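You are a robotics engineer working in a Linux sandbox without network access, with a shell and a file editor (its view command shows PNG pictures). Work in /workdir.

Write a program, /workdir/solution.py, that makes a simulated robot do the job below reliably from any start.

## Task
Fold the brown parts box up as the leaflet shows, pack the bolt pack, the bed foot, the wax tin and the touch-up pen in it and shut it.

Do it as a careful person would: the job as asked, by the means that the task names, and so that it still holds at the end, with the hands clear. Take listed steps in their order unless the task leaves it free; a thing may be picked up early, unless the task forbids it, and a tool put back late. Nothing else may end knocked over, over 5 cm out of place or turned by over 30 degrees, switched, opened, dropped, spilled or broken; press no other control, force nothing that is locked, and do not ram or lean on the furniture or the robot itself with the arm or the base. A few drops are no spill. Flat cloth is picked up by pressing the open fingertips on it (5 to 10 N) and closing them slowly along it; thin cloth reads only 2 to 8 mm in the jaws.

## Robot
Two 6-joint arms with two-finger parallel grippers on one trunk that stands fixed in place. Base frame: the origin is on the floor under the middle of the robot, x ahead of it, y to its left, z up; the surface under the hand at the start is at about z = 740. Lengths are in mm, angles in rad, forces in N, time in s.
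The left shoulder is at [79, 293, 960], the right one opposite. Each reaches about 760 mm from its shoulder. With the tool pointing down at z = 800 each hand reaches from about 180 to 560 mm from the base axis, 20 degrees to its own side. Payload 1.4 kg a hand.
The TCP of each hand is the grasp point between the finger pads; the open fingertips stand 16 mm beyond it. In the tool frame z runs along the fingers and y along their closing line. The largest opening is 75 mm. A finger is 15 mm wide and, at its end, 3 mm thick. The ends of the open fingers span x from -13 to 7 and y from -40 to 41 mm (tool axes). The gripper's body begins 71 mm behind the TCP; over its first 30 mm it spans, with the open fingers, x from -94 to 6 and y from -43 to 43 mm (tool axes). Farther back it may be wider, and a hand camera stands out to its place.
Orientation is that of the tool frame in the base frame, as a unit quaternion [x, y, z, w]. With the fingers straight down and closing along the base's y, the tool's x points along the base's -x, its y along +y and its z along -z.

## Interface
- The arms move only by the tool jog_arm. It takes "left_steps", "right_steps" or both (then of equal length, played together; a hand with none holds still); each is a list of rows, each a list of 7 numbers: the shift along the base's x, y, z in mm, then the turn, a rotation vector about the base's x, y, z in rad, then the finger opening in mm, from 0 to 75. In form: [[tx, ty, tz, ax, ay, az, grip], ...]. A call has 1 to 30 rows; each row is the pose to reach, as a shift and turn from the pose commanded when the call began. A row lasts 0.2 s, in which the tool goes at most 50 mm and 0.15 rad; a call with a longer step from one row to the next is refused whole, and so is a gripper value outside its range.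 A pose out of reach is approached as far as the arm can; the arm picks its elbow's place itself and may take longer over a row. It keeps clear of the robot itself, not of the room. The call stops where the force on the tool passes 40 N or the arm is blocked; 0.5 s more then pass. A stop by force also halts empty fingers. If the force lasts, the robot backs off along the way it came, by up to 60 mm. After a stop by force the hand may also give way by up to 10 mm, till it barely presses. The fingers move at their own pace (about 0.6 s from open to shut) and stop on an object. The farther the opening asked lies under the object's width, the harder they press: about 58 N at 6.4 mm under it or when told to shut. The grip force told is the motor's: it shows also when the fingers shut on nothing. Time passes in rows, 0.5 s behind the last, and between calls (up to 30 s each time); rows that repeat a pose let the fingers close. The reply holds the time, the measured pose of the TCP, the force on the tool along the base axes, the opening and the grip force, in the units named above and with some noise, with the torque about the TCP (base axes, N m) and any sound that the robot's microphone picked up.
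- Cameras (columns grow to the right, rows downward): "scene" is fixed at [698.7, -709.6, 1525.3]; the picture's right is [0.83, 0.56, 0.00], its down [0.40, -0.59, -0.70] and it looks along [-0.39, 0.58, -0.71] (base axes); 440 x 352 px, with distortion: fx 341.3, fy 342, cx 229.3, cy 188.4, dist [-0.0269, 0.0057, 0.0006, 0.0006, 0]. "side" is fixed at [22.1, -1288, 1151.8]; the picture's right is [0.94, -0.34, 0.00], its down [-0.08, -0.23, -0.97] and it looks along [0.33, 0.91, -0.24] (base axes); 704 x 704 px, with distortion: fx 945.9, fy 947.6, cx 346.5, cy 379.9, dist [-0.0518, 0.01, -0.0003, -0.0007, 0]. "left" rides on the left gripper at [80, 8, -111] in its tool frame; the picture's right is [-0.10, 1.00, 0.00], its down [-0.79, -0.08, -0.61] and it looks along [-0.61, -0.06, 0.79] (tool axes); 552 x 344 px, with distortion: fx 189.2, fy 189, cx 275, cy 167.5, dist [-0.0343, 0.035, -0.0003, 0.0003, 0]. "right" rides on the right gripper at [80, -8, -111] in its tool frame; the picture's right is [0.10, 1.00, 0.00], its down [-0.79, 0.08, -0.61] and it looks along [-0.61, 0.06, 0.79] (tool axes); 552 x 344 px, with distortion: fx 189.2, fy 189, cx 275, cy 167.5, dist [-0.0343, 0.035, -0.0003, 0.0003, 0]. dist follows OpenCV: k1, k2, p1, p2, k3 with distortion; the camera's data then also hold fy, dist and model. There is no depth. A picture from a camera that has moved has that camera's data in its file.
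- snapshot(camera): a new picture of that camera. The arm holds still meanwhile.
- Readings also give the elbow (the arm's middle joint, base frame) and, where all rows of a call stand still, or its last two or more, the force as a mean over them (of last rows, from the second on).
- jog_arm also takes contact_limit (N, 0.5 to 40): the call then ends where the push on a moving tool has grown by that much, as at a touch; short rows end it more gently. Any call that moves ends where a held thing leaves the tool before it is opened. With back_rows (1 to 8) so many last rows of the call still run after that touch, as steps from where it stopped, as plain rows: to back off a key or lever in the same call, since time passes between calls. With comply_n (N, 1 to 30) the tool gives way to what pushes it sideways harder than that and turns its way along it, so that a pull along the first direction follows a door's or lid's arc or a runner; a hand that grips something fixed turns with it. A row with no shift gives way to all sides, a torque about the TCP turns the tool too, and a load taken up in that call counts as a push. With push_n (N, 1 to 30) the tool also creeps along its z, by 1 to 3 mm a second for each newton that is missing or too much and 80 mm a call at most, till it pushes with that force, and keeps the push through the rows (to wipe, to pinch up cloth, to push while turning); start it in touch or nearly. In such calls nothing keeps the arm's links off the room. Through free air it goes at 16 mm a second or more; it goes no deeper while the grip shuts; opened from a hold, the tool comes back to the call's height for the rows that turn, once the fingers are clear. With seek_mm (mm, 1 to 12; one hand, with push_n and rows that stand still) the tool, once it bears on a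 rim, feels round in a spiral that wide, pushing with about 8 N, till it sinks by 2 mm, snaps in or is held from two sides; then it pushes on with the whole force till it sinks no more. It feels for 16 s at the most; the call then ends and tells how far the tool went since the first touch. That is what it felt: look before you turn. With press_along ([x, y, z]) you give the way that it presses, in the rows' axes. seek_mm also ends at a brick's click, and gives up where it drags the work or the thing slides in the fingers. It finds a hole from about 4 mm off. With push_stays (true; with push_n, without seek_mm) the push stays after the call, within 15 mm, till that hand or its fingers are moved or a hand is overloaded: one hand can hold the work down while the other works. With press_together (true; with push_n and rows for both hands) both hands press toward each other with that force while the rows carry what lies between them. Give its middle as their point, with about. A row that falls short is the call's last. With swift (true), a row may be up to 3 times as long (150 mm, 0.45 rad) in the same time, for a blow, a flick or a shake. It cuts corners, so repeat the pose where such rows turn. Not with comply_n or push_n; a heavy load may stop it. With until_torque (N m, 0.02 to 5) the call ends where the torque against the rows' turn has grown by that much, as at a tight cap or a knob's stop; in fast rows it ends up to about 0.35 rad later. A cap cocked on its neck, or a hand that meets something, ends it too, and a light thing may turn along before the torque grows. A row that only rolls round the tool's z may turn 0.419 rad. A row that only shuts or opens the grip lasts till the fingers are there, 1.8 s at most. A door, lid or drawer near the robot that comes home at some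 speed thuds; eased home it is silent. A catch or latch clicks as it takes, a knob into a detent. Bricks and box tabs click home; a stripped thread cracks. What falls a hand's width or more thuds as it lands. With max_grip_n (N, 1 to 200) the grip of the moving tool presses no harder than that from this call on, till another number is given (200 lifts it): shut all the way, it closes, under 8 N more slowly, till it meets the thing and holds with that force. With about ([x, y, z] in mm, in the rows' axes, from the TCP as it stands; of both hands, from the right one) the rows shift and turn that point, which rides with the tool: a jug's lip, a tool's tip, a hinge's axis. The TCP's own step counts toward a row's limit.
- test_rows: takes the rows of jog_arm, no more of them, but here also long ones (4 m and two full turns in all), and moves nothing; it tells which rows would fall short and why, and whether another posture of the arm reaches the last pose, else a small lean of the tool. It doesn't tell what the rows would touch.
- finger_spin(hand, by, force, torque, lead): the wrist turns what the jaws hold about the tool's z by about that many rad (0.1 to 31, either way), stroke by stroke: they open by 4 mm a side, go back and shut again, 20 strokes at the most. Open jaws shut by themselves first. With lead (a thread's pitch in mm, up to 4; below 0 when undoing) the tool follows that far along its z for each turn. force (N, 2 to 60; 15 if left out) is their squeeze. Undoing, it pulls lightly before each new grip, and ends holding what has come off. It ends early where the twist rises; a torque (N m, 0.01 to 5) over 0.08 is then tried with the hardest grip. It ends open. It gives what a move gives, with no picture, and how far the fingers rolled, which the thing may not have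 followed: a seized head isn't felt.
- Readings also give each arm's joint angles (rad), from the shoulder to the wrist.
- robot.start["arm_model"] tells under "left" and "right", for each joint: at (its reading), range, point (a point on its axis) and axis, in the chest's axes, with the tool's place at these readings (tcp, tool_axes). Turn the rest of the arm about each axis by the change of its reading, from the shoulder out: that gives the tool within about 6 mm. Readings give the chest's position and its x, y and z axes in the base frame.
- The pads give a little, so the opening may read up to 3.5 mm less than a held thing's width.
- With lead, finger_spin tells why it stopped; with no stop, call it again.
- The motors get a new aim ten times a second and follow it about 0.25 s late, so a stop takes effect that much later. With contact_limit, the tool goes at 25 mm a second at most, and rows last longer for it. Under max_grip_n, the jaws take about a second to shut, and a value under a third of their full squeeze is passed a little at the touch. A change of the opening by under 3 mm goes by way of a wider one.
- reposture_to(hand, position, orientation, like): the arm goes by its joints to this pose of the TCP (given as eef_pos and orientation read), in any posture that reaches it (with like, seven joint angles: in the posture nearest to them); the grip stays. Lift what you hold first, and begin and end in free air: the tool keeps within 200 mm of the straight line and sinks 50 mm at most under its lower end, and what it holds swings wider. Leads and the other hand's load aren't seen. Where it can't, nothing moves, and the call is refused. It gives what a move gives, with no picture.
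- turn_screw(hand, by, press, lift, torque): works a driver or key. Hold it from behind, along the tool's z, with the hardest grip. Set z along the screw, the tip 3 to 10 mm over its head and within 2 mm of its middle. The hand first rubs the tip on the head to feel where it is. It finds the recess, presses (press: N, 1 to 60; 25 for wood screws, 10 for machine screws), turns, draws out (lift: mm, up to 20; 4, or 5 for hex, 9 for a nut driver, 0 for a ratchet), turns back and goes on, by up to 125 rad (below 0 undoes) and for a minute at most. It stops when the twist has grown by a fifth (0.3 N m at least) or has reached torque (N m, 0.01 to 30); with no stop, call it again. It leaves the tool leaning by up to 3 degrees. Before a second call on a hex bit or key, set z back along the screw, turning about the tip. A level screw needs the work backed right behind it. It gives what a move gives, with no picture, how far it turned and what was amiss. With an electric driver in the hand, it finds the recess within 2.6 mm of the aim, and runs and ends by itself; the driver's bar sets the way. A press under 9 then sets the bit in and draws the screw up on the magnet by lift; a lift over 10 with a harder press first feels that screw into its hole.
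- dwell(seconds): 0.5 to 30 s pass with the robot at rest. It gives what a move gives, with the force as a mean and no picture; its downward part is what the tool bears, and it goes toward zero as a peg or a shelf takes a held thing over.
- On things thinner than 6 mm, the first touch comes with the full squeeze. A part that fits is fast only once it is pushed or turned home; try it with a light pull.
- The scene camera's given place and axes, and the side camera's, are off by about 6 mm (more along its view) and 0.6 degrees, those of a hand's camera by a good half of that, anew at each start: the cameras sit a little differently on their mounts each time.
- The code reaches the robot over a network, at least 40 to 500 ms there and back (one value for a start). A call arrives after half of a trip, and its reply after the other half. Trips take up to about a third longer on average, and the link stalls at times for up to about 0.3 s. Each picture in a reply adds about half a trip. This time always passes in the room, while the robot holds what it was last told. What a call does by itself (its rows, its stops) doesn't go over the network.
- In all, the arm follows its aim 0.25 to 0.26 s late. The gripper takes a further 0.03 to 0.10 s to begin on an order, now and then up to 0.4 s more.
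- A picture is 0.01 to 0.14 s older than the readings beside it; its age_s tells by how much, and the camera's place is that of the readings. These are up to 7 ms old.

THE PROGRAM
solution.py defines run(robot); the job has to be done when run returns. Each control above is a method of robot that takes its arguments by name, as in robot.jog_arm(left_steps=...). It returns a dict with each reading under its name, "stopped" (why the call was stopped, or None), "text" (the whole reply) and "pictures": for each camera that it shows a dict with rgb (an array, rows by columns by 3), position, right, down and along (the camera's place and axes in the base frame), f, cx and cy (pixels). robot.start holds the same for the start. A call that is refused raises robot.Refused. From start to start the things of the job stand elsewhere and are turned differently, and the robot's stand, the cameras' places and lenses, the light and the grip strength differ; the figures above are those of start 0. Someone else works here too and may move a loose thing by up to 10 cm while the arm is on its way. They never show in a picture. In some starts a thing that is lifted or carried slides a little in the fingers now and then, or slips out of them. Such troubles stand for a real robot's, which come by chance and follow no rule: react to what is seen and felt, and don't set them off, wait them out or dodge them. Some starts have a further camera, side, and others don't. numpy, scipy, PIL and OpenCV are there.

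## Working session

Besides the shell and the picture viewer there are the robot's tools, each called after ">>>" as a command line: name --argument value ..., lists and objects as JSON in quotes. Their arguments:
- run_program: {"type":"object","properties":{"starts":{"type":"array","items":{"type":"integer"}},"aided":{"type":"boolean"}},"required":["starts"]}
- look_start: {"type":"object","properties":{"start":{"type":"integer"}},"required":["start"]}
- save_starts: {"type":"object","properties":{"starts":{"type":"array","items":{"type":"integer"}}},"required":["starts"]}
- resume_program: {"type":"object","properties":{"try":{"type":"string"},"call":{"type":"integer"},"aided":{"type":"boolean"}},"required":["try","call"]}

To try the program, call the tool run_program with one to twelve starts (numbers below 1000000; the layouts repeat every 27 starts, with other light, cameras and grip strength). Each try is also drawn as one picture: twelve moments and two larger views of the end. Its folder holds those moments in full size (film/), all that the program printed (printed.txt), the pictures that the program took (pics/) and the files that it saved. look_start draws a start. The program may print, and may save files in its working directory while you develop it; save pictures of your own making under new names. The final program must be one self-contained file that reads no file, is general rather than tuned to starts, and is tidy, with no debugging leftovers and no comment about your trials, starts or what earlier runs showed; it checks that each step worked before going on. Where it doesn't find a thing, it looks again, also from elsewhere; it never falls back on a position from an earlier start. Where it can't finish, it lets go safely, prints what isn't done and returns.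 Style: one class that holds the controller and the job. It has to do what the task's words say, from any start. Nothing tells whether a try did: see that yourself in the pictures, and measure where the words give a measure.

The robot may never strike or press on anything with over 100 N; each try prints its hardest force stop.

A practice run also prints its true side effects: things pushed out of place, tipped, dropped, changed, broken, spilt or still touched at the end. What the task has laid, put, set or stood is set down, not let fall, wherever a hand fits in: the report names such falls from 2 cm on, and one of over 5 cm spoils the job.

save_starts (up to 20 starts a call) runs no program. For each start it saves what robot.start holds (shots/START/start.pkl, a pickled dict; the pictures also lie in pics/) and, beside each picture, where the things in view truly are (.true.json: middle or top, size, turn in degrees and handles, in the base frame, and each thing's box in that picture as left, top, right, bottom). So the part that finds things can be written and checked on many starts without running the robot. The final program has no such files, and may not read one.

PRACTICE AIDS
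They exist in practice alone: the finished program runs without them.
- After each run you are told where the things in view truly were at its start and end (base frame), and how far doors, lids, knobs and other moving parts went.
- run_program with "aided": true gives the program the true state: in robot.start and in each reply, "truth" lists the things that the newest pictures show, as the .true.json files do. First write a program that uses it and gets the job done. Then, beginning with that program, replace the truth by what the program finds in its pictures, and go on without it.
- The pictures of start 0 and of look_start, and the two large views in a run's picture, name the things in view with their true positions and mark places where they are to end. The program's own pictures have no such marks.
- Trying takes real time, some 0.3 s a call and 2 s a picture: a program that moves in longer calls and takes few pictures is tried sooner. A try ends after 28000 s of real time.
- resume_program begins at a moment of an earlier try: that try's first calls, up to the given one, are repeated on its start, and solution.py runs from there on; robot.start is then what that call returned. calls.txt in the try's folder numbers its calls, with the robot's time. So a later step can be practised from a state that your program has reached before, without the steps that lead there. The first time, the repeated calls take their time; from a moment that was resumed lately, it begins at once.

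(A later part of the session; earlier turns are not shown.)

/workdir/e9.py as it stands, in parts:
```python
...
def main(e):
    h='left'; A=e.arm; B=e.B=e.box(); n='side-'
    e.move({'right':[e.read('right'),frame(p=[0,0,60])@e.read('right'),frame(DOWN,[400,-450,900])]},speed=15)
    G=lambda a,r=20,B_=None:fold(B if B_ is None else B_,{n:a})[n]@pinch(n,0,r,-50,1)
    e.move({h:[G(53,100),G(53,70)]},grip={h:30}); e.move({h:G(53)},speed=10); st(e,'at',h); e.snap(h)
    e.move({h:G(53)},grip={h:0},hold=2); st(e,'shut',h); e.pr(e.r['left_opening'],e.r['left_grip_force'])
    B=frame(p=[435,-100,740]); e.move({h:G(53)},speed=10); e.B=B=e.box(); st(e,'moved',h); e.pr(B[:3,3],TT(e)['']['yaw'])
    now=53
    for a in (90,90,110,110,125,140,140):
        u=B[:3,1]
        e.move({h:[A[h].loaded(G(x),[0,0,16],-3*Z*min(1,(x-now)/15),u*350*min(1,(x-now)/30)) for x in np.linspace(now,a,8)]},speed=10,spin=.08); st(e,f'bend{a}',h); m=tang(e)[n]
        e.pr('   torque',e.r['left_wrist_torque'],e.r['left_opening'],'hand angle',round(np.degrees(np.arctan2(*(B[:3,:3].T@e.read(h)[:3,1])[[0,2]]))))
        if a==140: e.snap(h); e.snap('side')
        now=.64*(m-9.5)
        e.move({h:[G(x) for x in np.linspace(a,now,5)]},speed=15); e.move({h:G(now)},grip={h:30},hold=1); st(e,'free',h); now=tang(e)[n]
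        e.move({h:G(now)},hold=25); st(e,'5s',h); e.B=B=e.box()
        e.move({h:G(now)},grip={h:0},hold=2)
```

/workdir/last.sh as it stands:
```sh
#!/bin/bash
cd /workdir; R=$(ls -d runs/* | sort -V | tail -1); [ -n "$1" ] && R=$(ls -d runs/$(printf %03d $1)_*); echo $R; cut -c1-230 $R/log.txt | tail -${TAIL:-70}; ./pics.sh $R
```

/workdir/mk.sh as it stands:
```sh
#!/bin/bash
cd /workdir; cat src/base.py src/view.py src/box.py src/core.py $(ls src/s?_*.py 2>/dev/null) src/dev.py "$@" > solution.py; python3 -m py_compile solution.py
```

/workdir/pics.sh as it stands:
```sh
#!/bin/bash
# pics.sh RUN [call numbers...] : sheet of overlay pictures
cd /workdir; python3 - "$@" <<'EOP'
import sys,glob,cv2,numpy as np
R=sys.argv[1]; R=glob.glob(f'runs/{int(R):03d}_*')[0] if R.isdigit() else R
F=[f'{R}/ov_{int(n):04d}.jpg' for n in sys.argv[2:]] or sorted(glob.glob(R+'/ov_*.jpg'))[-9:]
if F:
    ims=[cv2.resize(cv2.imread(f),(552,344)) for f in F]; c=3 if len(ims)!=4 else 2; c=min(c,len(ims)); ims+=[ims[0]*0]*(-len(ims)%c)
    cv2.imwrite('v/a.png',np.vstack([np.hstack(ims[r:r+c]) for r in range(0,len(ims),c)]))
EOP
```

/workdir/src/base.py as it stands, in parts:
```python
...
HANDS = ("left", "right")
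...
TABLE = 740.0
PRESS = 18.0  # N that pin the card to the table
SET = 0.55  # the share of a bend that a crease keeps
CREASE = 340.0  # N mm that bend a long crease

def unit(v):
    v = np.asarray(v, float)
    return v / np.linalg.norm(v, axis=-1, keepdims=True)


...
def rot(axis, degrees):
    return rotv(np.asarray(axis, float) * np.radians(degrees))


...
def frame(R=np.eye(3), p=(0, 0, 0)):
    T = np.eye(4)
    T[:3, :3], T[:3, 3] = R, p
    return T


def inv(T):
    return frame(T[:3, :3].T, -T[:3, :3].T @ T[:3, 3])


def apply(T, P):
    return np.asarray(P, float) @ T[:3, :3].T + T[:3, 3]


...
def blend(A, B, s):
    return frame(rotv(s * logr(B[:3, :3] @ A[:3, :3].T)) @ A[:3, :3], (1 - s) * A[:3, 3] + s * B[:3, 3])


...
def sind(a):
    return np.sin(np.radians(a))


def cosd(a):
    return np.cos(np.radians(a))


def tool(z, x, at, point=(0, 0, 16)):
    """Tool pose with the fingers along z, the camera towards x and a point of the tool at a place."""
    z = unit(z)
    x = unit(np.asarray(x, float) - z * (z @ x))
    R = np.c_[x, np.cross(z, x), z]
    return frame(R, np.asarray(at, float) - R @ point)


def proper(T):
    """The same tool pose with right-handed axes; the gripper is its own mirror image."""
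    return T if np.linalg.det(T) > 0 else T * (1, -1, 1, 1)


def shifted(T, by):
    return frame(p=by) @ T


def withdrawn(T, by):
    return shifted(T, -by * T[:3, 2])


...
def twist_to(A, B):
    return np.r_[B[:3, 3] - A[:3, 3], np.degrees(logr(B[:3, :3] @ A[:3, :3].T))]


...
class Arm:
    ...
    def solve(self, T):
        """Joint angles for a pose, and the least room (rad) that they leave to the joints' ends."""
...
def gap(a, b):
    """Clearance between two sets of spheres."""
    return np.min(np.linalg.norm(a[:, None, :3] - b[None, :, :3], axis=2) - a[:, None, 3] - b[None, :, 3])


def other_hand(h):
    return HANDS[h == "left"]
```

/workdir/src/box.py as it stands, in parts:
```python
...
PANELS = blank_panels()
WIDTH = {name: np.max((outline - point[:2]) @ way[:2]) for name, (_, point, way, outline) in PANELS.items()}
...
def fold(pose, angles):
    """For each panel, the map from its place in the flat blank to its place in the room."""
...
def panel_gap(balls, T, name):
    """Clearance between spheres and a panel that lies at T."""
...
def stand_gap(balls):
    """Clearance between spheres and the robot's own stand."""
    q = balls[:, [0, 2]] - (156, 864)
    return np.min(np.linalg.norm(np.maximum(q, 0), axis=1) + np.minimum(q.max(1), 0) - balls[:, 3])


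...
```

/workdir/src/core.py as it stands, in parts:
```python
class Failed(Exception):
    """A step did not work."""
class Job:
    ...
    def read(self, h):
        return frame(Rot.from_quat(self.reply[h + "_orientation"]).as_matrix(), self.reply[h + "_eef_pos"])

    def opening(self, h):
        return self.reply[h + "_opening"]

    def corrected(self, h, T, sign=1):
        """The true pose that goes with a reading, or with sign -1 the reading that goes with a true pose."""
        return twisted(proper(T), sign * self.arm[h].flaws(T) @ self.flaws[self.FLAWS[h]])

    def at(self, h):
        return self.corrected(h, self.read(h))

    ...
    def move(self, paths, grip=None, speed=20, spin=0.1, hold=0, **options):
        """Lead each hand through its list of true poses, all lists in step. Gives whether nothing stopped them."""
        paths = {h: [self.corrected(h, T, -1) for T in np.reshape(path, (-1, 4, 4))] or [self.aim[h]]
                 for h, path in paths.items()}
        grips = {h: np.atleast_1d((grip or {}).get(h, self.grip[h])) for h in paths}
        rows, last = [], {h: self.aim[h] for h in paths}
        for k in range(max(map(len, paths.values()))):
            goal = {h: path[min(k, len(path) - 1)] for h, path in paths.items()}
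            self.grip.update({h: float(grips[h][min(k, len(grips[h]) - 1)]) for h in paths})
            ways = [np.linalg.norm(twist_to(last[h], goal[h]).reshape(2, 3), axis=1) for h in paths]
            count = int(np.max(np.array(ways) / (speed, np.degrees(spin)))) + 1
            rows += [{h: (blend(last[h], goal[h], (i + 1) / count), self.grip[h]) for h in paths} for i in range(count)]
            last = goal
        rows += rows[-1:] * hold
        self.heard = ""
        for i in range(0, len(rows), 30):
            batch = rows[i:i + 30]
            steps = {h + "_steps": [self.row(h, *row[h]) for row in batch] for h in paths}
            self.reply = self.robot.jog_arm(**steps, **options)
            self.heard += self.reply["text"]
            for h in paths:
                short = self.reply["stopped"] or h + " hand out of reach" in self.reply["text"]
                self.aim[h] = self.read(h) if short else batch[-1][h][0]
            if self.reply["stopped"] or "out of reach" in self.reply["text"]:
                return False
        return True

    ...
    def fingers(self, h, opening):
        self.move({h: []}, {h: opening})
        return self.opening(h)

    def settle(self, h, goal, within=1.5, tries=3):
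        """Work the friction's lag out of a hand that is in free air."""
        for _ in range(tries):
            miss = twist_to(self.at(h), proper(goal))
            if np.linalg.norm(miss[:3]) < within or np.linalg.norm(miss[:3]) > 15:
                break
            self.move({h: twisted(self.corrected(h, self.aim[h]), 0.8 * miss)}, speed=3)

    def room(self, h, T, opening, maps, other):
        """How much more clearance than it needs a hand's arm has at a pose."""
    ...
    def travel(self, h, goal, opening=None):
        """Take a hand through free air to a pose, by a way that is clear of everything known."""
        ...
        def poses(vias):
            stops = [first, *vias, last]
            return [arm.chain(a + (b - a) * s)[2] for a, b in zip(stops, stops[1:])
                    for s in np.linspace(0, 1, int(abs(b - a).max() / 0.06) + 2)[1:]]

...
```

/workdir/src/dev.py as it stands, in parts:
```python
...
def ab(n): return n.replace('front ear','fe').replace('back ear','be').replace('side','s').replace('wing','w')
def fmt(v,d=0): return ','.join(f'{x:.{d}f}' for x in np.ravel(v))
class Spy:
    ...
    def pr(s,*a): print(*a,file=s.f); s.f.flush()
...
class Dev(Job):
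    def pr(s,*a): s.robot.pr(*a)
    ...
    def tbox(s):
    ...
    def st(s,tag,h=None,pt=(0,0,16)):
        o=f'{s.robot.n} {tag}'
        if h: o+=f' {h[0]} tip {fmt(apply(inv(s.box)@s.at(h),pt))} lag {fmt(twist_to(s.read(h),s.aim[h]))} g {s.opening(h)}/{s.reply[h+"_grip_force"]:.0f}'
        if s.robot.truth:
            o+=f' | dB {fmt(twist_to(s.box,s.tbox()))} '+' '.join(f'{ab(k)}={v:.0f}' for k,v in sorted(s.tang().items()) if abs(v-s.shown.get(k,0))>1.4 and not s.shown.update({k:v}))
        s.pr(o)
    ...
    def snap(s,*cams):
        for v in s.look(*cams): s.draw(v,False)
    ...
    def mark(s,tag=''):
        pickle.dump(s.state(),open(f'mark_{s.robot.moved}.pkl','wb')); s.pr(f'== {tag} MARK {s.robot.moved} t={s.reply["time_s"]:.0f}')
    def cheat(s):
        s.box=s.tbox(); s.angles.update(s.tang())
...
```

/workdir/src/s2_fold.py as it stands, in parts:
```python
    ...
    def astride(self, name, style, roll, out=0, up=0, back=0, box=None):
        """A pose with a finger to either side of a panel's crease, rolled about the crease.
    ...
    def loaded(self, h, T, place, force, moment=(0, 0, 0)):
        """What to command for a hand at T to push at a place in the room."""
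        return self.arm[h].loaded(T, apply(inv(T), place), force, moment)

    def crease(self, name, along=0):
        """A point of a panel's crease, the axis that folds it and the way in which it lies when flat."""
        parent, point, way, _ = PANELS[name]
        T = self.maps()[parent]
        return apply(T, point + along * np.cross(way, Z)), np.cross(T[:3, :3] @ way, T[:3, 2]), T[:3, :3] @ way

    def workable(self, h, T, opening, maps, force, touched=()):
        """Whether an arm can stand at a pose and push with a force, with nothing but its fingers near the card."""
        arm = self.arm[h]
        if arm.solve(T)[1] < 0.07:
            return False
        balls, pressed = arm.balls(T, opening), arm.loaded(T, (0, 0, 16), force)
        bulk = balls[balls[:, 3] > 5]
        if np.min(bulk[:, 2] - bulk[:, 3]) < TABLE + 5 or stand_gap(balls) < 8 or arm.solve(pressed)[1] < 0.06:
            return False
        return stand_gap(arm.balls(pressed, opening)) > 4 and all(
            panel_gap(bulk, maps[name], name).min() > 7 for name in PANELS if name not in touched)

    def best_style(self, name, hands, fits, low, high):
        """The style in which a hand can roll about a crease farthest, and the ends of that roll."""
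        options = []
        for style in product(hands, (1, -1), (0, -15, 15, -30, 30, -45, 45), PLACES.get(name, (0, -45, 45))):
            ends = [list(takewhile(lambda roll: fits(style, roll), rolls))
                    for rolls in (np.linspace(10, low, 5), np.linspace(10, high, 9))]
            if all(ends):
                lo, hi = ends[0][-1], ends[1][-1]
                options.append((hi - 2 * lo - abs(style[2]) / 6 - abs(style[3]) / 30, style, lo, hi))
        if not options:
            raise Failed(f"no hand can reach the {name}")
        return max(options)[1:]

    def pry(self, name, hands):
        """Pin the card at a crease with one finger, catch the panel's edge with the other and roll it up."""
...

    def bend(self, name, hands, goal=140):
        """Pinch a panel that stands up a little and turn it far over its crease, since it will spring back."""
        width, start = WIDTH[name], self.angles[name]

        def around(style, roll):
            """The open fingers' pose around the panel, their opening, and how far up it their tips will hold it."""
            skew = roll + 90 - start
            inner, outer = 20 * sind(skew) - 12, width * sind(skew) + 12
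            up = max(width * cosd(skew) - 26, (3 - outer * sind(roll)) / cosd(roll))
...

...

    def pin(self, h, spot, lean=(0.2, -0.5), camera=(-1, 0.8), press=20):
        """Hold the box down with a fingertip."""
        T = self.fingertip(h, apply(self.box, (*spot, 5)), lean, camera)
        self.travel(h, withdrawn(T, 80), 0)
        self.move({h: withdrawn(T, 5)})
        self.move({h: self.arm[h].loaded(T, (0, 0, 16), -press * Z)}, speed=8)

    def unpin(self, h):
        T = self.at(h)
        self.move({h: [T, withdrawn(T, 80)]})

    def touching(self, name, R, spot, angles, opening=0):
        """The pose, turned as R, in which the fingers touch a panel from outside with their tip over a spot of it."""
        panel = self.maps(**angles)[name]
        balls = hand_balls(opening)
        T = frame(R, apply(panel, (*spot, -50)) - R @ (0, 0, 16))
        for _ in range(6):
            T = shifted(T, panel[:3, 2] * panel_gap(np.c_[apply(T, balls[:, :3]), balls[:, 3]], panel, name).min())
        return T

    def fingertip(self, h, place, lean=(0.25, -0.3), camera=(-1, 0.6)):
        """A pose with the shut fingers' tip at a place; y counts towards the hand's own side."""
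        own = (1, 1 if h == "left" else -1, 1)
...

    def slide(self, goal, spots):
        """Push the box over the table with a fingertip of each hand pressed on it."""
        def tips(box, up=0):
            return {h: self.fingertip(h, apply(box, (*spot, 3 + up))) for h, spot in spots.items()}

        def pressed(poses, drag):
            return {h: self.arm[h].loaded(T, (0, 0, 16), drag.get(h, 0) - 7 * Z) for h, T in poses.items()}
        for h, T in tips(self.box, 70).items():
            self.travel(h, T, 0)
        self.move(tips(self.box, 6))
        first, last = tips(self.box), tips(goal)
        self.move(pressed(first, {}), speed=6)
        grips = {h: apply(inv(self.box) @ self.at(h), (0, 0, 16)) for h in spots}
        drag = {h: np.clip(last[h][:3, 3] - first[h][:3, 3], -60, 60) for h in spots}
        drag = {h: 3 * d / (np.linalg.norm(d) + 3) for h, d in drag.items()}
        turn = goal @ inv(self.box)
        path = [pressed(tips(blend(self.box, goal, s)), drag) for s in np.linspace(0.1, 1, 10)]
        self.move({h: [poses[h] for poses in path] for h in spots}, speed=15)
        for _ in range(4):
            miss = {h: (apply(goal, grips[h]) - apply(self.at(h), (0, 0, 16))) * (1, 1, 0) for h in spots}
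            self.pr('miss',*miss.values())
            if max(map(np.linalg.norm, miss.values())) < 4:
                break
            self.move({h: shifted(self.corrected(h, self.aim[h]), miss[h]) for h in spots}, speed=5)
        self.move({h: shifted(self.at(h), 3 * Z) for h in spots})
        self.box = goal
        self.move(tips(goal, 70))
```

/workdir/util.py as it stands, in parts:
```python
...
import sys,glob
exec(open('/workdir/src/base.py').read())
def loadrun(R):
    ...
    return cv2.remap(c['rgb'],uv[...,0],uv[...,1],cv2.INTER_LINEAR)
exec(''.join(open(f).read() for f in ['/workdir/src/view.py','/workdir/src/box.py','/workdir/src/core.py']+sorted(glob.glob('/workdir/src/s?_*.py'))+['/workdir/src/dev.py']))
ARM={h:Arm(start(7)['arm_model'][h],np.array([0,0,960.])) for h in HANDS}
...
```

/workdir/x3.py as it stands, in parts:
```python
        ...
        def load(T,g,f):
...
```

```bash
cd /workdir; python3 - <<'E'
from util import *
L=pickle.load(open('runs/034_start0/log.pkl','rb'))
for l in L:
    if l['name']=='jog_arm' and (231<l['n']<237 or 249<l['n']<254): print(l['n'],l['r']['right_wrist_force'],l['r']['right_wrist_torque'],l['r']['left_wrist_force'],l['r']['left_wrist_torque'])
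s=open('src/core.py').read()
s=s.replace('''        paths = {h: [self.corrected(h, T, -1) for T in np.reshape(path, (-1, 4, 4))] or [self.aim[h]]
                 for h, path in paths.items()}
''','''        paths = {h: [self.corrected(h, T, -1) for T in np.reshape(paths.get(h, []), (-1, 4, 4))] or [self.aim[h]]
                 for h in HANDS}
''')
open('src/core.py','w').write(s)
s=open('src/s2_fold.py').read()
a=s.index("    def workable("); b=s.index("    def best_style(")
s=s[:a]+'''    def margin(self, h, T, opening, maps, force, touched=(), other=None):
        """The least margin of an arm that stands at a pose and pushes with a force, only its fingers near the card."""
        arm = self.arm[h]
        reach = 200 * (arm.solve(T)[1] - 0.07)
        if reach < 0:
            return reach - 100
        balls, pressed = arm.balls(T, opening), arm.loaded(T, (0, 0, 16), force)
        bulk, aimed = balls[balls[:, 3] > 5], arm.balls(pressed, opening)
        margins = [reach, 200 * (arm.solve(pressed)[1] - 0.06), np.min(bulk[:, 2] - bulk[:, 3]) - TABLE - 5,
                   stand_gap(balls) - 8, stand_gap(aimed) - 4]
        if other is not None:
            margins += [gap(balls, other[0]) - 20, gap(aimed, other[1]) - 30]
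        if min(margins) >= 0:
            margins += [panel_gap(bulk, maps[name], name).min() - 7 for name in PANELS if name not in touched]
        return min(margins)

    def workable(self, *stand):
        return self.margin(*stand) >= 0

    def stance(self, h, liked, stands):
        """The orientation nearest to a liked one in which a hand has room in all the stands that a task needs."""
        o = other_hand(h)
        other = [self.arm[o].balls(T, self.opening(o)) for T in (self.at(o), self.aim[o])]
        best = (-np.inf, None)
        for turn in TURNS:
            R, cost, least = rot(X, turn[0]) @ rot(Y, turn[1]) @ liked @ rot(Z, turn[2]), turn[3] / 6, 15
            if least - cost < best[0]:
                break
            for stand in stands(R):
                least = min(least, self.margin(h, *stand, other))
                if least < 0 or least - cost < best[0]:
                    break
            else:
                best = least - cost, R
        if best[1] is None:
            raise Failed(f"the {h} hand has no room")
        self.pr('stance',h,f'{best[0]:.0f}','z',fmt(best[1][:,2],1),'cam',fmt(best[1][:,0],1))
        return best[1]

'''+s[b:]
a=s.index("    def pin("); b=s.index("    def unpin(")
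s=s[:a]+'''    def pin(self, h, spot, lean=(0, -0.5), camera=(-1, 0), press=20):
        """Hold the box down with a fingertip."""
        place, maps = apply(self.box, (*spot, 5)), self.maps()
        R = self.stance(h, self.fingertip(h, place, lean, camera)[:3, :3], lambda R: [
            (tip_at(R, place), 0, maps, -press * Z, ()), (withdrawn(tip_at(R, place), 70), 0, maps, -Z, ())])
        T = tip_at(R, place)
        self.travel(h, withdrawn(T, 70), 0)
        self.move({h: withdrawn(T, 5)})
        self.move({h: [self.arm[h].loaded(T, (0, 0, 16), -f * Z) for f in np.linspace(2, press, 5)]}, speed=12)

'''+s[b:]
s=s.replace("T = frame(R, apply(panel, (*spot, -50)) - R @ (0, 0, 16))","T = tip_at(R, apply(panel, (*spot, -50)))")
open('src/s2_fold.py','w').write(s)
s=open('src/base.py').read()
s=s.replace('def proper(','''def tip_at(R, place):
    return frame(R, place - 16 * R[:, 2])


def proper(''').replace("\n\n\ndef unit(","""
TURNS = sorted(((a, b, c, np.linalg.norm([a, b, c / 3])) for a, b, c in
                product(range(-48, 49, 12), range(-48, 49, 12), range(-180, 180, 20))), key=lambda turn: turn[3])


def unit(""")
open('src/base.py','w').write(s)
E
cat > x6.py <<'E'
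RESUME=(34,228)
def chk(j,h,tag='off'):
    j.snap(h); j.st(tag); j.cheat(); j.mark()
def push(j,h,name,spot,liked,stops,f):
    a=j.angles[name]
    def stands(R):
        yield (withdrawn(j.touching(name,R,spot,{name:a-25}),45),0,j.maps(),-Z,[name])
        for t in np.linspace(stops[-1],a-25,4):
            m=j.maps(**{name:t}); yield (j.touching(name,R,spot,{name:t}),0,m,f*m[name][:3,2],[name])
    R=j.stance(h,liked[:3,:3],stands)
    def P(a,f):
        T=j.touching(name,R,spot,{name:a}); return j.arm[h].loaded(T,(0,0,16),f*j.maps(**{name:a})[name][:3,2])
    j.travel(h,withdrawn(P(a-25,0),45),0); j.move({h:P(a-25,0)})
    for b in stops:
        j.move({h:[P(t,f) for t in np.linspace(a,b,6)]},speed=10); a=b; j.snap(h); j.st(f'push {b}',h)
    j.move({h:[P(t,0) for t in np.linspace(a,65,8)]+[withdrawn(P(65,0),45)]}); chk(j,h)
def main(j):
    j.pin('right',(0,130),press=18)
    push(j,'left','wing+',(87+32,270),j.fingertip('left',(0,0,0),(0.1,-.2),(0,1)),(120,140,155,170),7)
    j.unpin('right')
    j.travel('right',j.fingertip('right',(330,-300,860)),0)
    j.pin('left',(0,80),press=18)
    for name,sx in (('front ear+',1),('front ear-',-1)):
        push(j,'right',name,(sx*124,-93-38),j.fingertip('right',(0,0,0),(0.1,-0.1),(-1,1)),(90,135,160),3)
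    j.unpin('left'); j.travel('left',j.fingertip('left',(330,300,860)),0)
    j.pin('right',(0,-70),press=18)
    for name,sx in (('back ear+',1),('back ear-',-1)):
        push(j,'left',name,(sx*124,93+38),j.fingertip('left',(0,0,0),(0.1,-0.1),(-1,1)),(90,150),3)
    j.unpin('right'); j.mark()
E
./mk.sh x6.py
```

```text
232 [-2.1, -1.3, 21.5] [-0.05, 0.02, 0.02] [-0.4, -0.2, -1.7] [-0.02, 0.02, 0.04]
233 [-1.4, -0.9, 21.4] [0.0, -0.06, 0.02] [3.6, 0.5, 0.2] [-0.04, 0.01, 0.05]
234 [-0.4, -0.8, 20.8] [0.0, -0.05, -0.01] [2.4, -0.2, 0.3] [0.0, 0.04, 0.07]
235 [-1.0, -0.8, 21.8] [-0.02, 0.0, -0.01] [0.9, -1.3, 1.2] [0.02, 0.07, 0.02]
236 [-0.9, -0.6, 1.0] [0.09, -0.01, 0.02] [-4.8, 1.0, 0.5] [0.02, -0.11, -0.01]
250 [1.3, 0.9, -0.5] [-0.03, -0.02, -0.06] [-0.5, 3.4, 22.7] [-0.05, 0.0, -0.04]
251 [-10.1, -4.1, -1.9] [0.04, -0.02, 0.06] [-0.4, 1.9, 22.3] [0.0, 0.02, 0.01]
252 [5.9, 1.4, 1.1] [-0.02, 0.07, 0.07] [-1.2, 2.1, 24.5] [-0.05, 0.07, -0.01]
253 [2.3, 0.7, -0.3] [0.02, 0.02, 0.05] [-1.3, 2.4, 23.8] [-0.01, 0.03, -0.02]
```

>>> resume_program --try "034_start0" --call 228 --aided true

```text
start 0: the program ran to its end; ended at 520 s after 63 calls; force stops 0; side effects: none; picture: runs/035_start0/film.png
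truly, at the start (base frame, mm): brown parts box middle [466.0, -21.0, 741.0], turned 3.0 degrees; bolt pack middle [540.0, -431.0, 751.0], turned -109.0 degrees; brown parts box inside top [466.0, -19.0, 743.0], turned 3.0 degrees; bed foot middle [419.0, -475.0, 751.0], turned 164.0 degrees; wax tin middle [484.0, 426.0, 750.0], turned 46.0 degrees; touch-up pen middle [347.0, 391.0, 749.0], turned 100.0 degrees; brown parts box left front ear middle [354.0, -148.0, 741.0], turned to -0.0 degrees (shut 90.0, open 0.0); brown parts box left lid wing middle [348.0, 217.0, 741.0], turned to 0.0 degrees (shut 90.0, open 0.0); brown parts box left back ear middle [344.0, 96.0, 741.0], turned to 0.0 degrees (shut 90.0, open 0.0); brown parts box lid middle [456.0, 219.0, 741.0], turned to 0.0 degrees (shut 90.0, open 0.0); brown parts box wall top middle [473.0, -172.0, 741.0], turned to -0.0 degrees (shut 90.0, open 0.0); brown parts box inner wall middle [474.0, -200.0, 741.0], turned to 0.0 degrees (shut 90.0, open 0.0); brown parts box front wall middle [471.0, -143.0, 741.0], turned to -0.0 degrees (shut 90.0, open 0.0); brown parts box back wall middle [461.0, 102.0, 741.0], turned to -0.0 degrees (shut 90.0, open 0.0); brown parts box left side middle [349.0, -26.0, 741.0], turned to 0.0 degrees (shut 90.0, open 0.0); brown parts box lid flap middle [451.0, 331.0, 741.0], turned to 0.0 degrees (shut 90.0, open 0.0)
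truly, at the end (base frame, mm): brown parts box middle [393.0, -57.0, 741.0], turned 7.0 degrees; bolt pack middle [540.0, -431.0, 751.0], turned -109.0 degrees; brown parts box inside top [393.0, -55.0, 743.0], turned 7.0 degrees; bed foot middle [419.0, -475.0, 751.0], turned 164.0 degrees; wax tin middle [484.0, 426.0, 750.0], turned 46.0 degrees; touch-up pen middle [347.0, 391.0, 749.0], turned 100.0 degrees; brown parts box left back ear middle [283.0, 52.0, 767.0], turned to 1.4 degrees (shut 90.0, open 0.0); brown parts box front wall middle [408.0, -178.0, 742.0], turned to 0.6 degrees (shut 90.0, open 0.0); brown parts box left front ear middle [312.0, -190.0, 766.0], turned to 0.2 degrees (shut 90.0, open 0.0); brown parts box wall top middle [412.0, -207.0, 742.0], turned to 0.6 degrees (shut 90.0, open 0.0); brown parts box back wall middle [378.0, 64.0, 741.0], turned to 0.0 degrees (shut 90.0, open 0.0); brown parts box right front ear middle [483.0, -142.0, 778.0], turned to 86.0 degrees (shut 90.0, open 0.0); brown parts box left lid wing middle [257.0, 171.0, 742.0], turned to 0.8 degrees (shut 90.0, open 0.0); brown parts box inner wall middle [415.0, -235.0, 743.0], turned to 1.0 degrees (shut 90.0, open 0.0); brown parts box left side middle [297.0, -69.0, 767.0], turned to 77.9 degrees (shut 90.0, open 0.0); brown parts box lid middle [364.0, 180.0, 741.0], turned to -0.0 degrees (shut 90.0, open 0.0)
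truly, parts that move: brown parts box left front ear turns from 90 (shut) to 0 (open) degrees: -0 at the start, -1.1 to 11.4 on the way, 0.2 at the end; brown parts box left lid wing turns from 90 (shut) to 0 (open) degrees: 0 at the start, 0 to 0.9 on the way, 0.8 at the end; brown parts box left back ear turns from 90 (shut) to 0 (open) degrees: 0 at the start, -1.1 to 14 on the way, 1.4 at the end; brown parts box lid turns from 90 (shut) to 0 (open) degrees: 0 at the start, -0.4 to 0.1 on the way, -0 at the end; brown parts box wall top turns from 90 (shut) to 0 (open) degrees: -0 at the start, -0.1 to 0.6 on the way, 0.6 at the end; brown parts box inner wall turns from 90 (shut) to 0 (open) degrees: 0 at the start, 0 to 1 on the way, 1 at the end; brown parts box front wall turns from 90 (shut) to 0 (open) degrees: -0 at the start, -2.1 to 0.6 on the way, 0.6 at the end; brown parts box back wall turns from 90 (shut) to 0 (open) degrees: -0 at the start, -2.1 to 2.4 on the way, 0 at the end
```

```bash
cd /workdir; ./last.sh
```

```text
runs/035_start0
stance right 13 z 0.2,0.4,-0.9 cam -1.0,0.3,-0.0
stance left 15 z 0.1,-0.2,-1.0 cam 0.0,1.0,-0.2
236 push 120 l tip 52,279,18 lag -39,-0,-5,1,12,1 g 0.0/46 | dB 7,5,0,-0,-0,6 s+=71 s-=77 w+=124
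238 push 140 l tip 50,278,16 lag -39,0,-11,0,12,1 g 0.0/44 | dB 7,5,0,-0,-0,6 w+=131
240 push 155 l tip 54,277,12 lag -37,0,-14,0,12,0 g 0.0/44 | dB 7,5,0,-0,-0,6 w+=127
242 push 170 l tip 62,275,6 lag -34,1,-14,1,11,0 g 0.0/44 | dB 7,5,0,-0,-0,6 w+=115
244 off | dB 7,5,0,-0,-0,6 w+=74
==  MARK 243 t=421
stance left 14 z 0.0,-0.4,-0.9 cam -0.9,0.3,-0.2
stance right 15 z 0.1,0.1,-1.0 cam -0.7,-0.7,-0.1
253 push 90 r tip 72,-110,38 lag -7,20,8,3,1,1 g 0.0/40 | dB 1,-1,4,-2,-0,-0 back=2 fe+=56 s+=92
255 push 135 r tip 84,-71,48 lag 1,11,-2,2,-0,-0 g 0.0/40 | dB 1,-1,0,0,-0,0 back=0 fe+=146 s+=70
257 push 160 r tip 96,-55,43 lag 5,2,-0,0,-1,-0 g 0.0/41 | dB 1,-1,0,0,-0,0 fe+=165 s+=59
259 off | dB 1,-1,0,0,-0,0 fe+=86
==  MARK 258 t=457
stance right 10 z -0.1,0.3,-0.9 cam 0.2,-0.9,-0.3
263 push 90 r tip -82,-105,40 lag 21,15,4,4,-4,0 g 0.0/39 | dB 0,-0,1,-0,-0,0 front=-2 fe-=11 s-=107
265 push 135 r tip -92,-73,38 lag 8,7,1,2,-2,-0 g 0.0/39 | dB 0,0,-0,0,0,0 front=-0 fe-=1 s-=102
267 push 160 r tip -105,-62,33 lag 2,2,1,1,-1,-0 g 0.0/40 | dB 0,0,-0,0,0,0 s-=89
269 off | dB 2,-1,0,-0,0,1 s-=78
==  MARK 268 t=474
stance right 11 z 0.2,0.3,-0.9 cam -0.7,-0.7,-0.3
stance left 13 z 0.1,-0.3,-0.9 cam -0.7,0.7,-0.3
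278 push 90 l tip 67,98,40 lag 13,-10,14,-3,1,-1 g 0.0/44 | dB -0,0,-0,0,0,0 be+=97 s+=77
280 push 150 l tip 91,60,39 lag 13,-3,5,-2,1,-0 g 0.0/45 | dB -0,0,-0,0,0,0 be+=160 s+=60
282 off | dB -0,0,-0,0,0,0 be+=82
==  MARK 281 t=503
stance left 10 z -0.1,-0.5,-0.9 cam -0.1,0.9,-0.5
286 push 90 l tip -84,109,35 lag 31,-19,14,-4,-2,-1 g 0.0/44 | dB 0,-0,1,1,0,-0 back=-2 be-=14 s-=104
288 push 150 l tip -105,67,33 lag 16,-5,5,-0,1,-1 g 0.0/45 | dB 0,-0,0,0,0,-0 back=0 be-=3 s-=94
290 off | dB 1,0,0,0,0,-1 s-=78
==  MARK 289 t=518
==  MARK 291 t=520
```

```bash
cd /workdir
cat > t8.py <<'E'
from util import *
for bx,by in ((385,-60),(385,0),(410,0),(440,0)):
  B=frame(p=(bx,by,740)); print(bx,by)
  for name,h in (('front ear+','right'),('front ear-','right'),('back ear+','left'),('back ear-','left')):
    if by==0 and h=='left': continue
    par,p,v,_=PANELS[name]; o=PANELS[par][2]; out=[]
    for cam in (1,-1):
      for psi in (-20,0,20):
        G=tool(-o*cosd(psi)+v*sind(psi),cam*v,p+28*v)
        ok=[a for a in range(-10,181,5) if all(ARM[h].solve(withdrawn(fold(B,{par:86,name:a})[name]@G,w))[1]>.07 for w in (0,35*(a<90)))]
        if len(ok)>18: out.append(f'cam{cam} psi{psi}: {ok[0]}..{ok[-1]}'+'*'*(len(ok)!=(ok[-1]-ok[0])//5+1))
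    print('  ',name,*out,sep=' | ')
E
python3 t8.py
```

```text
385 -60
   | front ear+ | cam1 psi-20: -10..175 | cam1 psi0: -10..180
   | front ear- | cam-1 psi-20: -10..180 | cam-1 psi0: 0..180 | cam-1 psi20: 15..180
   | back ear+ | cam1 psi-20: -10..150
   | back ear- | cam1 psi20: -10..80 | cam-1 psi-20: 10..180 | cam-1 psi0: 20..180 | cam-1 psi20: 30..180
385 0
   | front ear+ | cam1 psi-20: -10..170 | cam1 psi0: -10..180
   | front ear- | cam-1 psi-20: 0..180 | cam-1 psi0: 10..180 | cam-1 psi20: 25..180
410 0
   | front ear+ | cam1 psi-20: -10..165 | cam1 psi0: -10..180*
   | front ear- | cam-1 psi-20: -5..180 | cam-1 psi0: 5..180 | cam-1 psi20: 20..180
440 0
   | front ear+ | cam1 psi-20: -5..145
   | front ear- | cam-1 psi-20: -5..180 | cam-1 psi0: 5..180 | cam-1 psi20: 20..180
```

```bash
cd /workdir; python3 - <<'E'
s=open('src/s2_fold.py').read()
a=s.index("    def slide(")
s=s[:a]+'''    def slide(self, goal, spots):
        """Push the box over the table with a fingertip of each hand pressed on it."""
        turns = {}

        def tips(box, back=0):
            return {h: withdrawn(tip_at(R, apply(box, (*spots[h], 4))), back) for h, R in turns.items()}

        def pressed(poses, drag):
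            return {h: self.arm[h].loaded(T, (0, 0, 16), drag.get(h, 0) - 8 * Z) for h, T in poses.items()}
        for h, spot in spots.items():
            turns[h] = self.stance(h, self.fingertip(h, Z)[:3, :3], lambda R: (
                (withdrawn(tip_at(R, apply(box, (*spot, 4))), back), 0, self.maps(box), -8 * Z, ())
                for box in (self.box, goal) for back in (0, 60)))
            self.travel(h, tips(self.box, 60)[h], 0)
        self.move(tips(self.box, 6))
        first, last = tips(self.box), tips(goal)
        self.move(pressed(first, {}), speed=6)
        grips = {h: apply(inv(self.box) @ self.at(h), (0, 0, 16)) for h in spots}
        drag = {h: last[h][:3, 3] - first[h][:3, 3] for h in spots}
        drag = {h: 3 * d / (np.linalg.norm(d) + 3) for h, d in drag.items()}
        path = [pressed(tips(blend(self.box, goal, s)), drag) for s in np.linspace(0.1, 1, 10)]
        self.move({h: [poses[h] for poses in path] for h in spots}, speed=15)
        for _ in range(4):
            miss = {h: (apply(goal, grips[h]) - apply(self.at(h), (0, 0, 16))) * (1, 1, 0) for h in spots}
            if max(map(np.linalg.norm, miss.values())) < 4:
                break
            self.move({h: shifted(self.corrected(h, self.aim[h]), miss[h]) for h in spots}, speed=5)
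        self.move({h: shifted(self.at(h), 3 * Z) for h in spots})
        self.box = goal
        self.move(tips(goal, 60))

    def turn_ear(self, name, h, goal=160):
        """Pinch an ear from above and turn it in, while the other hand pins the box."""
        side, point, way, _ = PANELS[name]
        up, o, start = PANELS[side][2], other_hand(h), self.angles[name]
        other = [self.arm[o].balls(T, self.opening(o)) for T in (self.at(o), self.aim[o])]

        def maps(angle, first=False):
            return self.maps(**{side: max(self.angles[side], 78) if first else 85, name: angle})

        def fits(grasp, angle, first=False):
            m = maps(angle, first)
            return all(self.workable(h, withdrawn(m[name] @ grasp, by), 30 * first, m, -Z, [name], other)
                       for by in ((0, 40) if first else (0,)))
        options = []
        for camera, lean in product((1, -1), (0, -10, -20, -30, 10)):
            grasp = tool(way * sind(lean) - up * cosd(lean), camera * way, point + 28 * way)
            lo = next((a for a in start + np.arange(0, 26, 5) if fits(grasp, a, True)), None)
            if lo is not None:
                hi = max(takewhile(lambda a: fits(grasp, a), np.linspace(lo, goal, 17)), default=lo)
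                options.append((hi - lo / 2 - abs(lean) / 10, camera, lean, lo, hi, grasp))
        if not options:
            raise Failed(f"the {h} hand cannot reach the {name}")
        *_, lo, hi, grasp = max(options)
        self.pr('ear',name,max(options)[1:5])
        T = maps(lo, True)[name] @ grasp
        self.travel(h, withdrawn(T, 40), 30 + lo - start)
        self.move({h: T}, speed=12)
        self.settle(h, T)
        self.fingers(h, 0)
        self.snap(h); self.st('pinched',h)
        axis = self.crease(name)[1]
        self.move({h: [self.arm[h].loaded(maps(a)[name] @ grasp, (0, 0, 0), -2 * Z, 100 * axis)
                       for a in np.linspace(lo + 8, hi, 20)]}, spin=0.145)
        self.snap(h); self.st('turned',h)
        self.move({h: [maps(a)[name] @ grasp for a in np.linspace(hi, SET * hi, 10)]}, spin=0.145)
        self.fingers(h, 24)
        self.move({h: withdrawn(maps(SET * hi)[name] @ grasp, 45)})

    def sharpen(self, name, hands, goal=168):
        """Press a standing panel nearly flat on its parent with one finger, while the other pins the parent."""
        width, start = WIDTH[name], self.angles[name]
        back, reach = min(width + 12, 66 - width * cosd(start)), width - 11
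        top = np.degrees(np.arcsin(reach / back))

        def fits(style, roll):
            T = self.astride(name, style, roll, back / 2, 1.5, back)
            return (self.workable(style[0], T, back, self.maps(), -PRESS * Z, [name])
                    and self.arm[style[0]].solve(withdrawn(T, 70))[1] > 0.06)

        def pose(roll, opening, press=0, twist=0, behind=back):
            T = self.astride(name, style, roll, opening / 2, 1.5, behind)
            return self.loaded(h, T, point - behind * way, -press * Z, twist * axis)
        style, lo, hi = self.best_style(name, hands, fits, 0, top)
        self.pr('sharpen',name,style,lo,hi)
        h, (point, axis, way) = style[0], self.crease(name, style[3])
        self.travel(h, withdrawn(pose(0, 75), 65), 75)
        self.move({h: withdrawn(pose(0, 75), 8)}, speed=12)
        self.settle(h, withdrawn(pose(0, 75), 8), 1)
        self.move({h: pose(0, 75, PRESS)}, speed=8)
        steps = [(roll, back * cosd(roll) + 2) for roll in (0, 0.6 * top, top)]
        for angle in np.linspace(90 + top, goal, 5)[1:]:
            x, z = back + reach * cosd(angle), reach * sind(angle)
            steps.append((np.degrees(np.arctan2(z, x)), np.hypot(x, z)))
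        for roll, opening in steps:
            self.move({h: pose(roll, opening, PRESS)}, {h: opening})
            self.snap(h); self.st(f'sh {roll:.0f} {opening:.0f}',h)
        self.move({h: withdrawn(pose(10, 75, behind=back - 3), 6)}, {h: 75}, speed=12)
        self.move({h: withdrawn(pose(5, 75, behind=back - 3), 65)})
'''
open('src/s2_fold.py','w').write(s)
E
cat > x8.py <<'E'
RESUME=(34,228)
def chk(j,h,tag='off'):
    j.snap(h); j.st(tag); j.cheat(); j.mark()
def main(j):
    j.sharpen('wing+',['left']); chk(j,'left')
    j.slide(frame(p=(395,-15,740)),{'left':(-20,250),'right':(0,-175)}); chk(j,'right')
    j.pin('left',(0,80),press=15)
    for name in ('front ear+','front ear-'): j.turn_ear(name,'right'); chk(j,'right')
    j.unpin('left'); j.travel('left',j.fingertip('left',(330,300,860)),0)
    j.pin('right',(0,-50),press=15)
    for name in ('back ear+','back ear-'): j.turn_ear(name,'left'); chk(j,'left')
    j.unpin('right'); j.mark()
E
./mk.sh x8.py
```

```text
(no output)
```

>>> resume_program --try "034_start0" --call 228 --aided true

```text
start 0: the program ran to its end; ended at 540 s after 94 calls; force stops 0; side effects: none; picture: runs/036_start0/film.png
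truly, at the start (base frame, mm): brown parts box middle [466.0, -21.0, 741.0], turned 3.0 degrees; bolt pack middle [540.0, -431.0, 751.0], turned -109.0 degrees; brown parts box inside top [466.0, -19.0, 743.0], turned 3.0 degrees; bed foot middle [419.0, -475.0, 751.0], turned 164.0 degrees; wax tin middle [484.0, 426.0, 750.0], turned 46.0 degrees; touch-up pen middle [347.0, 391.0, 749.0], turned 100.0 degrees; brown parts box left front ear middle [354.0, -148.0, 741.0], turned to -0.0 degrees (shut 90.0, open 0.0); brown parts box left lid wing middle [348.0, 217.0, 741.0], turned to 0.0 degrees (shut 90.0, open 0.0); brown parts box left back ear middle [344.0, 96.0, 741.0], turned to 0.0 degrees (shut 90.0, open 0.0); brown parts box lid middle [456.0, 219.0, 741.0], turned to 0.0 degrees (shut 90.0, open 0.0); brown parts box wall top middle [473.0, -172.0, 741.0], turned to -0.0 degrees (shut 90.0, open 0.0); brown parts box inner wall middle [474.0, -200.0, 741.0], turned to 0.0 degrees (shut 90.0, open 0.0); brown parts box front wall middle [471.0, -143.0, 741.0], turned to -0.0 degrees (shut 90.0, open 0.0); brown parts box back wall middle [461.0, 102.0, 741.0], turned to -0.0 degrees (shut 90.0, open 0.0); brown parts box left side middle [349.0, -26.0, 741.0], turned to 0.0 degrees (shut 90.0, open 0.0); brown parts box lid flap middle [451.0, 331.0, 741.0], turned to 0.0 degrees (shut 90.0, open 0.0)
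truly, at the end (base frame, mm): brown parts box middle [388.0, -23.0, 741.0], turned -5.0 degrees; bolt pack middle [540.0, -431.0, 751.0], turned -109.0 degrees; brown parts box inside top [389.0, -22.0, 743.0], turned -5.0 degrees; bed foot middle [419.0, -475.0, 751.0], turned 164.0 degrees; wax tin middle [484.0, 426.0, 750.0], turned 46.0 degrees; touch-up pen middle [347.0, 391.0, 749.0], turned 100.0 degrees; brown parts box left back ear middle [327.0, 86.0, 772.0], turned to 68.7 degrees (shut 90.0, open 0.0); brown parts box left front ear middle [311.0, -119.0, 772.0], turned to 72.9 degrees (shut 90.0, open 0.0); brown parts box right front ear middle [452.0, -133.0, 774.0], turned to 69.1 degrees (shut 90.0, open 0.0); brown parts box front wall middle [378.0, -145.0, 742.0], turned to 0.1 degrees (shut 90.0, open 0.0); brown parts box left side middle [292.0, -15.0, 767.0], turned to 78.3 degrees (shut 90.0, open 0.0); brown parts box wall top middle [375.0, -174.0, 742.0], turned to -0.1 degrees (shut 90.0, open 0.0); brown parts box back wall middle [399.0, 99.0, 742.0], turned to 0.0 degrees (shut 90.0, open 0.0); brown parts box inner wall middle [373.0, -202.0, 742.0], turned to 0.1 degrees (shut 90.0, open 0.0); brown parts box right side middle [487.0, -32.0, 766.0], turned to 72.3 degrees (shut 90.0, open 0.0); brown parts box left lid wing middle [303.0, 228.0, 742.0], turned to 0.9 degrees (shut 90.0, open 0.0)
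truly, parts that move: brown parts box left front ear turns from 90 (shut) to 0 (open) degrees: -0 at the start, -1.1 to 141 on the way, 72.9 at the end; brown parts box left lid wing turns from 90 (shut) to 0 (open) degrees: 0 at the start, 0 to 1 on the way, 0.9 at the end; brown parts box left back ear turns from 90 (shut) to 0 (open) degrees: 0 at the start, -1.1 to 133.2 on the way, 68.7 at the end; brown parts box lid turns from 90 (shut) to 0 (open) degrees: 0 at the start, -0.4 to 0.1 on the way, -0.2 at the end; brown parts box wall top turns from 90 (shut) to 0 (open) degrees: -0 at the start, -0.1 to -0 on the way, -0.1 at the end; brown parts box inner wall turns from 90 (shut) to 0 (open) degrees: 0 at the start, 0 to 0.2 on the way, 0.1 at the end; brown parts box front wall turns from 90 (shut) to 0 (open) degrees: -0 at the start, -0 to 0.1 on the way, 0.1 at the end; brown parts box back wall turns from 90 (shut) to 0 (open) degrees: -0 at the start, -0.1 to 0.9 on the way, 0 at the end
```

```bash
cd /workdir; ./last.sh | sed 's/ lag [-0-9,]*//'
```

```text
runs/036_start0
sharpen wing+ ('left', 1, 0, -12) 0.0 37.8896531976627
236 sh 0 55 l tip 57,254,-0 g 56.5/11 | dB 1,-0,1,0,0,-0 w+=90
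238 sh 23 51 l tip 49,255,8 g 50.8/0 | dB 0,0,1,0,0,0 w+=108
240 sh 38 44 l tip 41,254,8 g 43.3/0 | dB 0,0,1,0,0,0 w+=123
242 sh 37 36 l tip 39,254,6 g 35.5/0 | dB 0,0,1,0,0,0 w+=134
244 sh 34 31 l tip 40,254,5 g 30.1/0 | dB 0,0,1,0,0,0 w+=144
246 sh 28 26 l tip 39,254,2 g 25.7/0 | dB 0,0,1,0,0,0 w+=153
248 sh 18 22 l tip 42,254,3 g 22.4/0 | dB 0,0,1,0,0,0 w+=165
251 off | dB -4,-1,1,0,0,1 w+=90
==  MARK 250 t=409
stance left 15 z 0.2,-0.3,-0.9 cam -0.8,0.4,-0.3
stance right 15 z 0.2,0.3,-0.9 cam -0.8,-0.4,-0.3
264 off | dB 2,-8,0,0,0,0 
==  MARK 263 t=431
stance left 14 z 0.0,-0.4,-0.9 cam -0.9,0.3,-0.2
ear front ear+ (1, -10, 9.0, 150.5625)
272 pinched r tip 92,-121,28 g 2.3/58 | dB 0,-0,-0,-0,-0,-0 fe+=9 s+=77 s-=77
274 turned r tip 61,-80,31 g 3.1/58 | dB -8,-0,1,-1,0,-6 fe+=132 s+=80
278 off | dB -8,0,-1,-0,0,-5 fe+=69 s+=72
==  MARK 277 t=457
ear front ear- (-1, -10, 8.9, 141.1125)
284 pinched r tip -93,-121,28 g 2.0/58 | dB 0,-0,0,-0,-0,-0 fe-=9
286 turned r tip -77,-70,32 g 2.0/58 | dB -0,-0,0,0,0,-0 fe-=141 s-=86
290 off | dB -0,-0,0,0,0,-0 fe-=73 s-=78
==  MARK 289 t=478
stance right 13 z 0.0,0.3,-1.0 cam -0.9,-0.3,-0.1
ear back ear+ (1, -30, -1.0, 89.5625)
301 pinched l tip 96,120,27 g 2.1/58 | dB -1,1,-0,0,-0,0 be+=-2 s+=77
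303 turned l tip 65,91,28 g 2.1/59 | dB -1,1,-0,0,-0,0 be+=90 s+=87
307 off | dB -1,1,-0,0,-0,0 be+=45 s+=72
==  MARK 306 t=511
ear back ear- (-1, 10, 14.0, 132.625)
315 pinched l tip -90,121,29 g 1.9/58 | dB 0,0,0,0,0,0 be-=14
317 turned l tip -74,69,31 g 2.3/57 | dB -0,0,0,0,0,-0 be-=133 s-=83
321 off | dB -0,-0,0,0,0,0 be-=69 s-=78
==  MARK 320 t=537
==  MARK 322 t=540
```

```bash
cd /workdir
python3 - <<'E'
s=open('src/s2_fold.py').read()
a=s.index("    def bend("); b=s.index("    def pin(")
s=s[:a]+'''    def around(self, name, style, roll):
        """The open fingers' pose around a panel, their opening, and how far up it their tips will hold it."""
        width, skew = WIDTH[name], roll + 90 - self.angles[name]
        inner, outer = min(20 * sind(skew), width * sind(skew)) - 12, max(width * sind(skew), 0) + 12
        up = max(width * cosd(skew) - 26, (3 - outer * sind(roll)) / cosd(roll))
        return self.astride(name, style, roll, (inner + outer) / 2, up), outer - inner, width * (1 - cosd(skew)) + up

    def can_pinch(self, name, style, roll):
        T, opening, _ = self.around(name, style, roll)
        return all(self.workable(style[0], withdrawn(T, by), opening, self.maps(), -Z, [name]) for by in (0, 55))

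    def pinch(self, name, style, roll):
        """Pinch a panel that stands up a little, which turns it into line with the fingers."""
        h = style[0]
        T, opening, held = self.around(name, style, roll)
        self.travel(h, withdrawn(T, 55), opening)
        self.move({h: T}, speed=12)
        self.settle(h, T)
        self.move({h: self.astride(name, style, roll, 0, held)}, {h: 0}, speed=6, hold=2)
        self.snap(h); self.st('pinched',h)
        return held

    def bend(self, name, hands, goal=140):
        """Turn a panel far over its crease, since it will spring back."""
        def fits(style, roll):
            T = self.astride(name, style, roll, 0, WIDTH[name] - 26)
            return (self.workable(style[0], T, 3, self.maps(**{name: roll + 90}), -8 * Z, [name])
                    and (roll > 0 or self.can_pinch(name, style, roll)))
        style, lo, hi = self.best_style(name, hands, fits, np.clip(self.angles[name] - 90, -30, -10), goal - 90)
        self.pr('bend',name,style,lo,hi)
        h, (point, axis, _) = style[0], self.crease(name, style[3])
        held = self.pinch(name, style, lo)
        self.move({h: [self.loaded(h, self.astride(name, style, roll, 0, held), point, -3 * Z, CREASE * axis)
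                       for roll in np.linspace(lo + 10, hi, 12)]})
        self.snap(h); self.st('bent',h)
        rest = max(SET * (hi + 90) - 90, lo)
        self.move({h: [self.astride(name, style, roll, 0, held) for roll in np.linspace(hi, rest, 10)]})
        self.move({h: withdrawn(self.astride(name, style, rest, 0, held), 3)}, {h: 30}, hold=1)
        self.move({h: withdrawn(self.astride(name, style, rest, 0, held), 50)})

'''+s[b:]
s+='''
    def lift_front(self, h):
        """Lead the front wall up by the inner wall that hangs on it, while the other hand pins the base."""
        style, lo, _ = self.best_style("inner", [h], lambda style, roll: self.can_pinch("inner", style, roll), -45, 15)
        self.pr('front',style,lo)
        held = self.pinch("inner", style, lo)
        grasp = inv(self.maps(inner=lo + 90)["inner"]) @ self.astride("inner", style, lo, 0, held)

        def pose(front, curl, push=0):
            maps = self.maps(front=front, top=curl / 2, inner=curl / 2)
            return self.arm[h].loaded(maps["inner"] @ grasp, (0, 0, 8), push * maps["front"][:3, 2])
        self.move({h: [pose(92 * s, (1 - s) * (lo + 90) + 15 * s, 3 * s) for s in np.linspace(0.1, 1, 14)]})
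        self.snap(h); self.st('lifted',h)
        self.move({h: [pose(front, 15) for front in np.linspace(90, 50, 6)]})
        self.fingers(h, 30)
        self.move({h: withdrawn(pose(50, 15), 50)})

    def roll_over(self, h):
        """Roll the inner wall over the front ears with one finger and squeeze it home against the other."""
        def pose(front, curl, lean, opening, push=0):
            maps = self.maps(front=front, top=curl / 2, inner=curl / 2)
            R = self.box[:3, :3] @ rot(X, lean)
            T = tool(-R[:, 2], -R[:, 0], apply(maps["inner"], (0, -187, 0)) - opening / 2 * R[:, 1])
            return self.arm[h].loaded(T, (0, 0, 16), push * maps["inner"][:3, 2])
        front, curl = self.angles["front"], self.angles["top"] + self.angles["inner"]
        self.travel(h, shifted(pose(front, curl, 48, 58), self.box[:3, :3] @ (0, -35, 5)), 58)
        steps = [(front, curl, 48, 58, 0), (75, 30, 48, 58, 3), (88, 55, 48, 58, 4), (90, 75, 38, 54, 4), (90, 95, 26, 49, 4),
                 (90, 115, 14, 42, 4), (90, 135, 4, 34, 4), (90, 155, 0, 24, 4), (90, 175, 0, 13, 3), (90, 180, 0, 5, 3)]
        for step in steps:
            self.move({h: pose(*step)}, {h: step[3]}, speed=10)
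            self.snap(h); self.st(f'ro {step[:2]}',h)
        self.fingers(h, 35)
        self.move({h: withdrawn(pose(90, 180, 0, 10), 60)})
'''
open('src/s2_fold.py','w').write(s)
s=open('src/dev.py').read()
s=s.replace(" lag {fmt(twist_to(s.read(h),s.aim[h]))}","").replace("dB {fmt(twist_to(s.box,s.tbox()))} ","dB {fmt(twist_to(s.box,s.tbox())[[0,1,2,5]])} ")
s=s.replace("s.pr(f'== {tag} MARK {s.robot.moved} t={s.reply[\"time_s\"]:.0f}')","tag and s.pr(f'== {tag} MARK {s.robot.moved} t={s.reply[\"time_s\"]:.0f}')")
s=s.replace("def fmt(v,d=0): return ','.join(f'{x:.{d}f}'","def fmt(v,d=0): return ','.join(f'{round(x,d)+0.:.{d}f}'")
s+='''def chk(j,h,tag='off'):
    j.snap(h); j.st(f'[mark {j.robot.moved}]'); j.cheat(); j.mark()
'''
open('src/dev.py','w').write(s)
E
cat > x8.py <<'E'
RESUME=(36,263)
def main(j):
    j.pin('left',(-10,260),press=12)
    for name in ('front ear+','front ear-'): j.turn_ear(name,'right'); chk(j,'right')
    j.unpin('left')
    j.pin('right',(0,-180),press=12)
    for name in ('back ear+','back ear-'): j.turn_ear(name,'left'); chk(j,'left')
    j.unpin('right'); j.travel('left',j.fingertip('left',(330,300,860)),0)
    for k in range(4):
        j.pry('inner',['right']); chk(j,'right')
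        if j.angles['inner']+j.angles['top']>14: break
    j.pin('left',(0,30),(0,-.7),press=18); j.mark('pinned')
    j.lift_front('right'); chk(j,'right')
    j.roll_over('right'); j.unpin('left'); chk(j,'right')
E
./mk.sh x8.py
```

```text
(no output)
```

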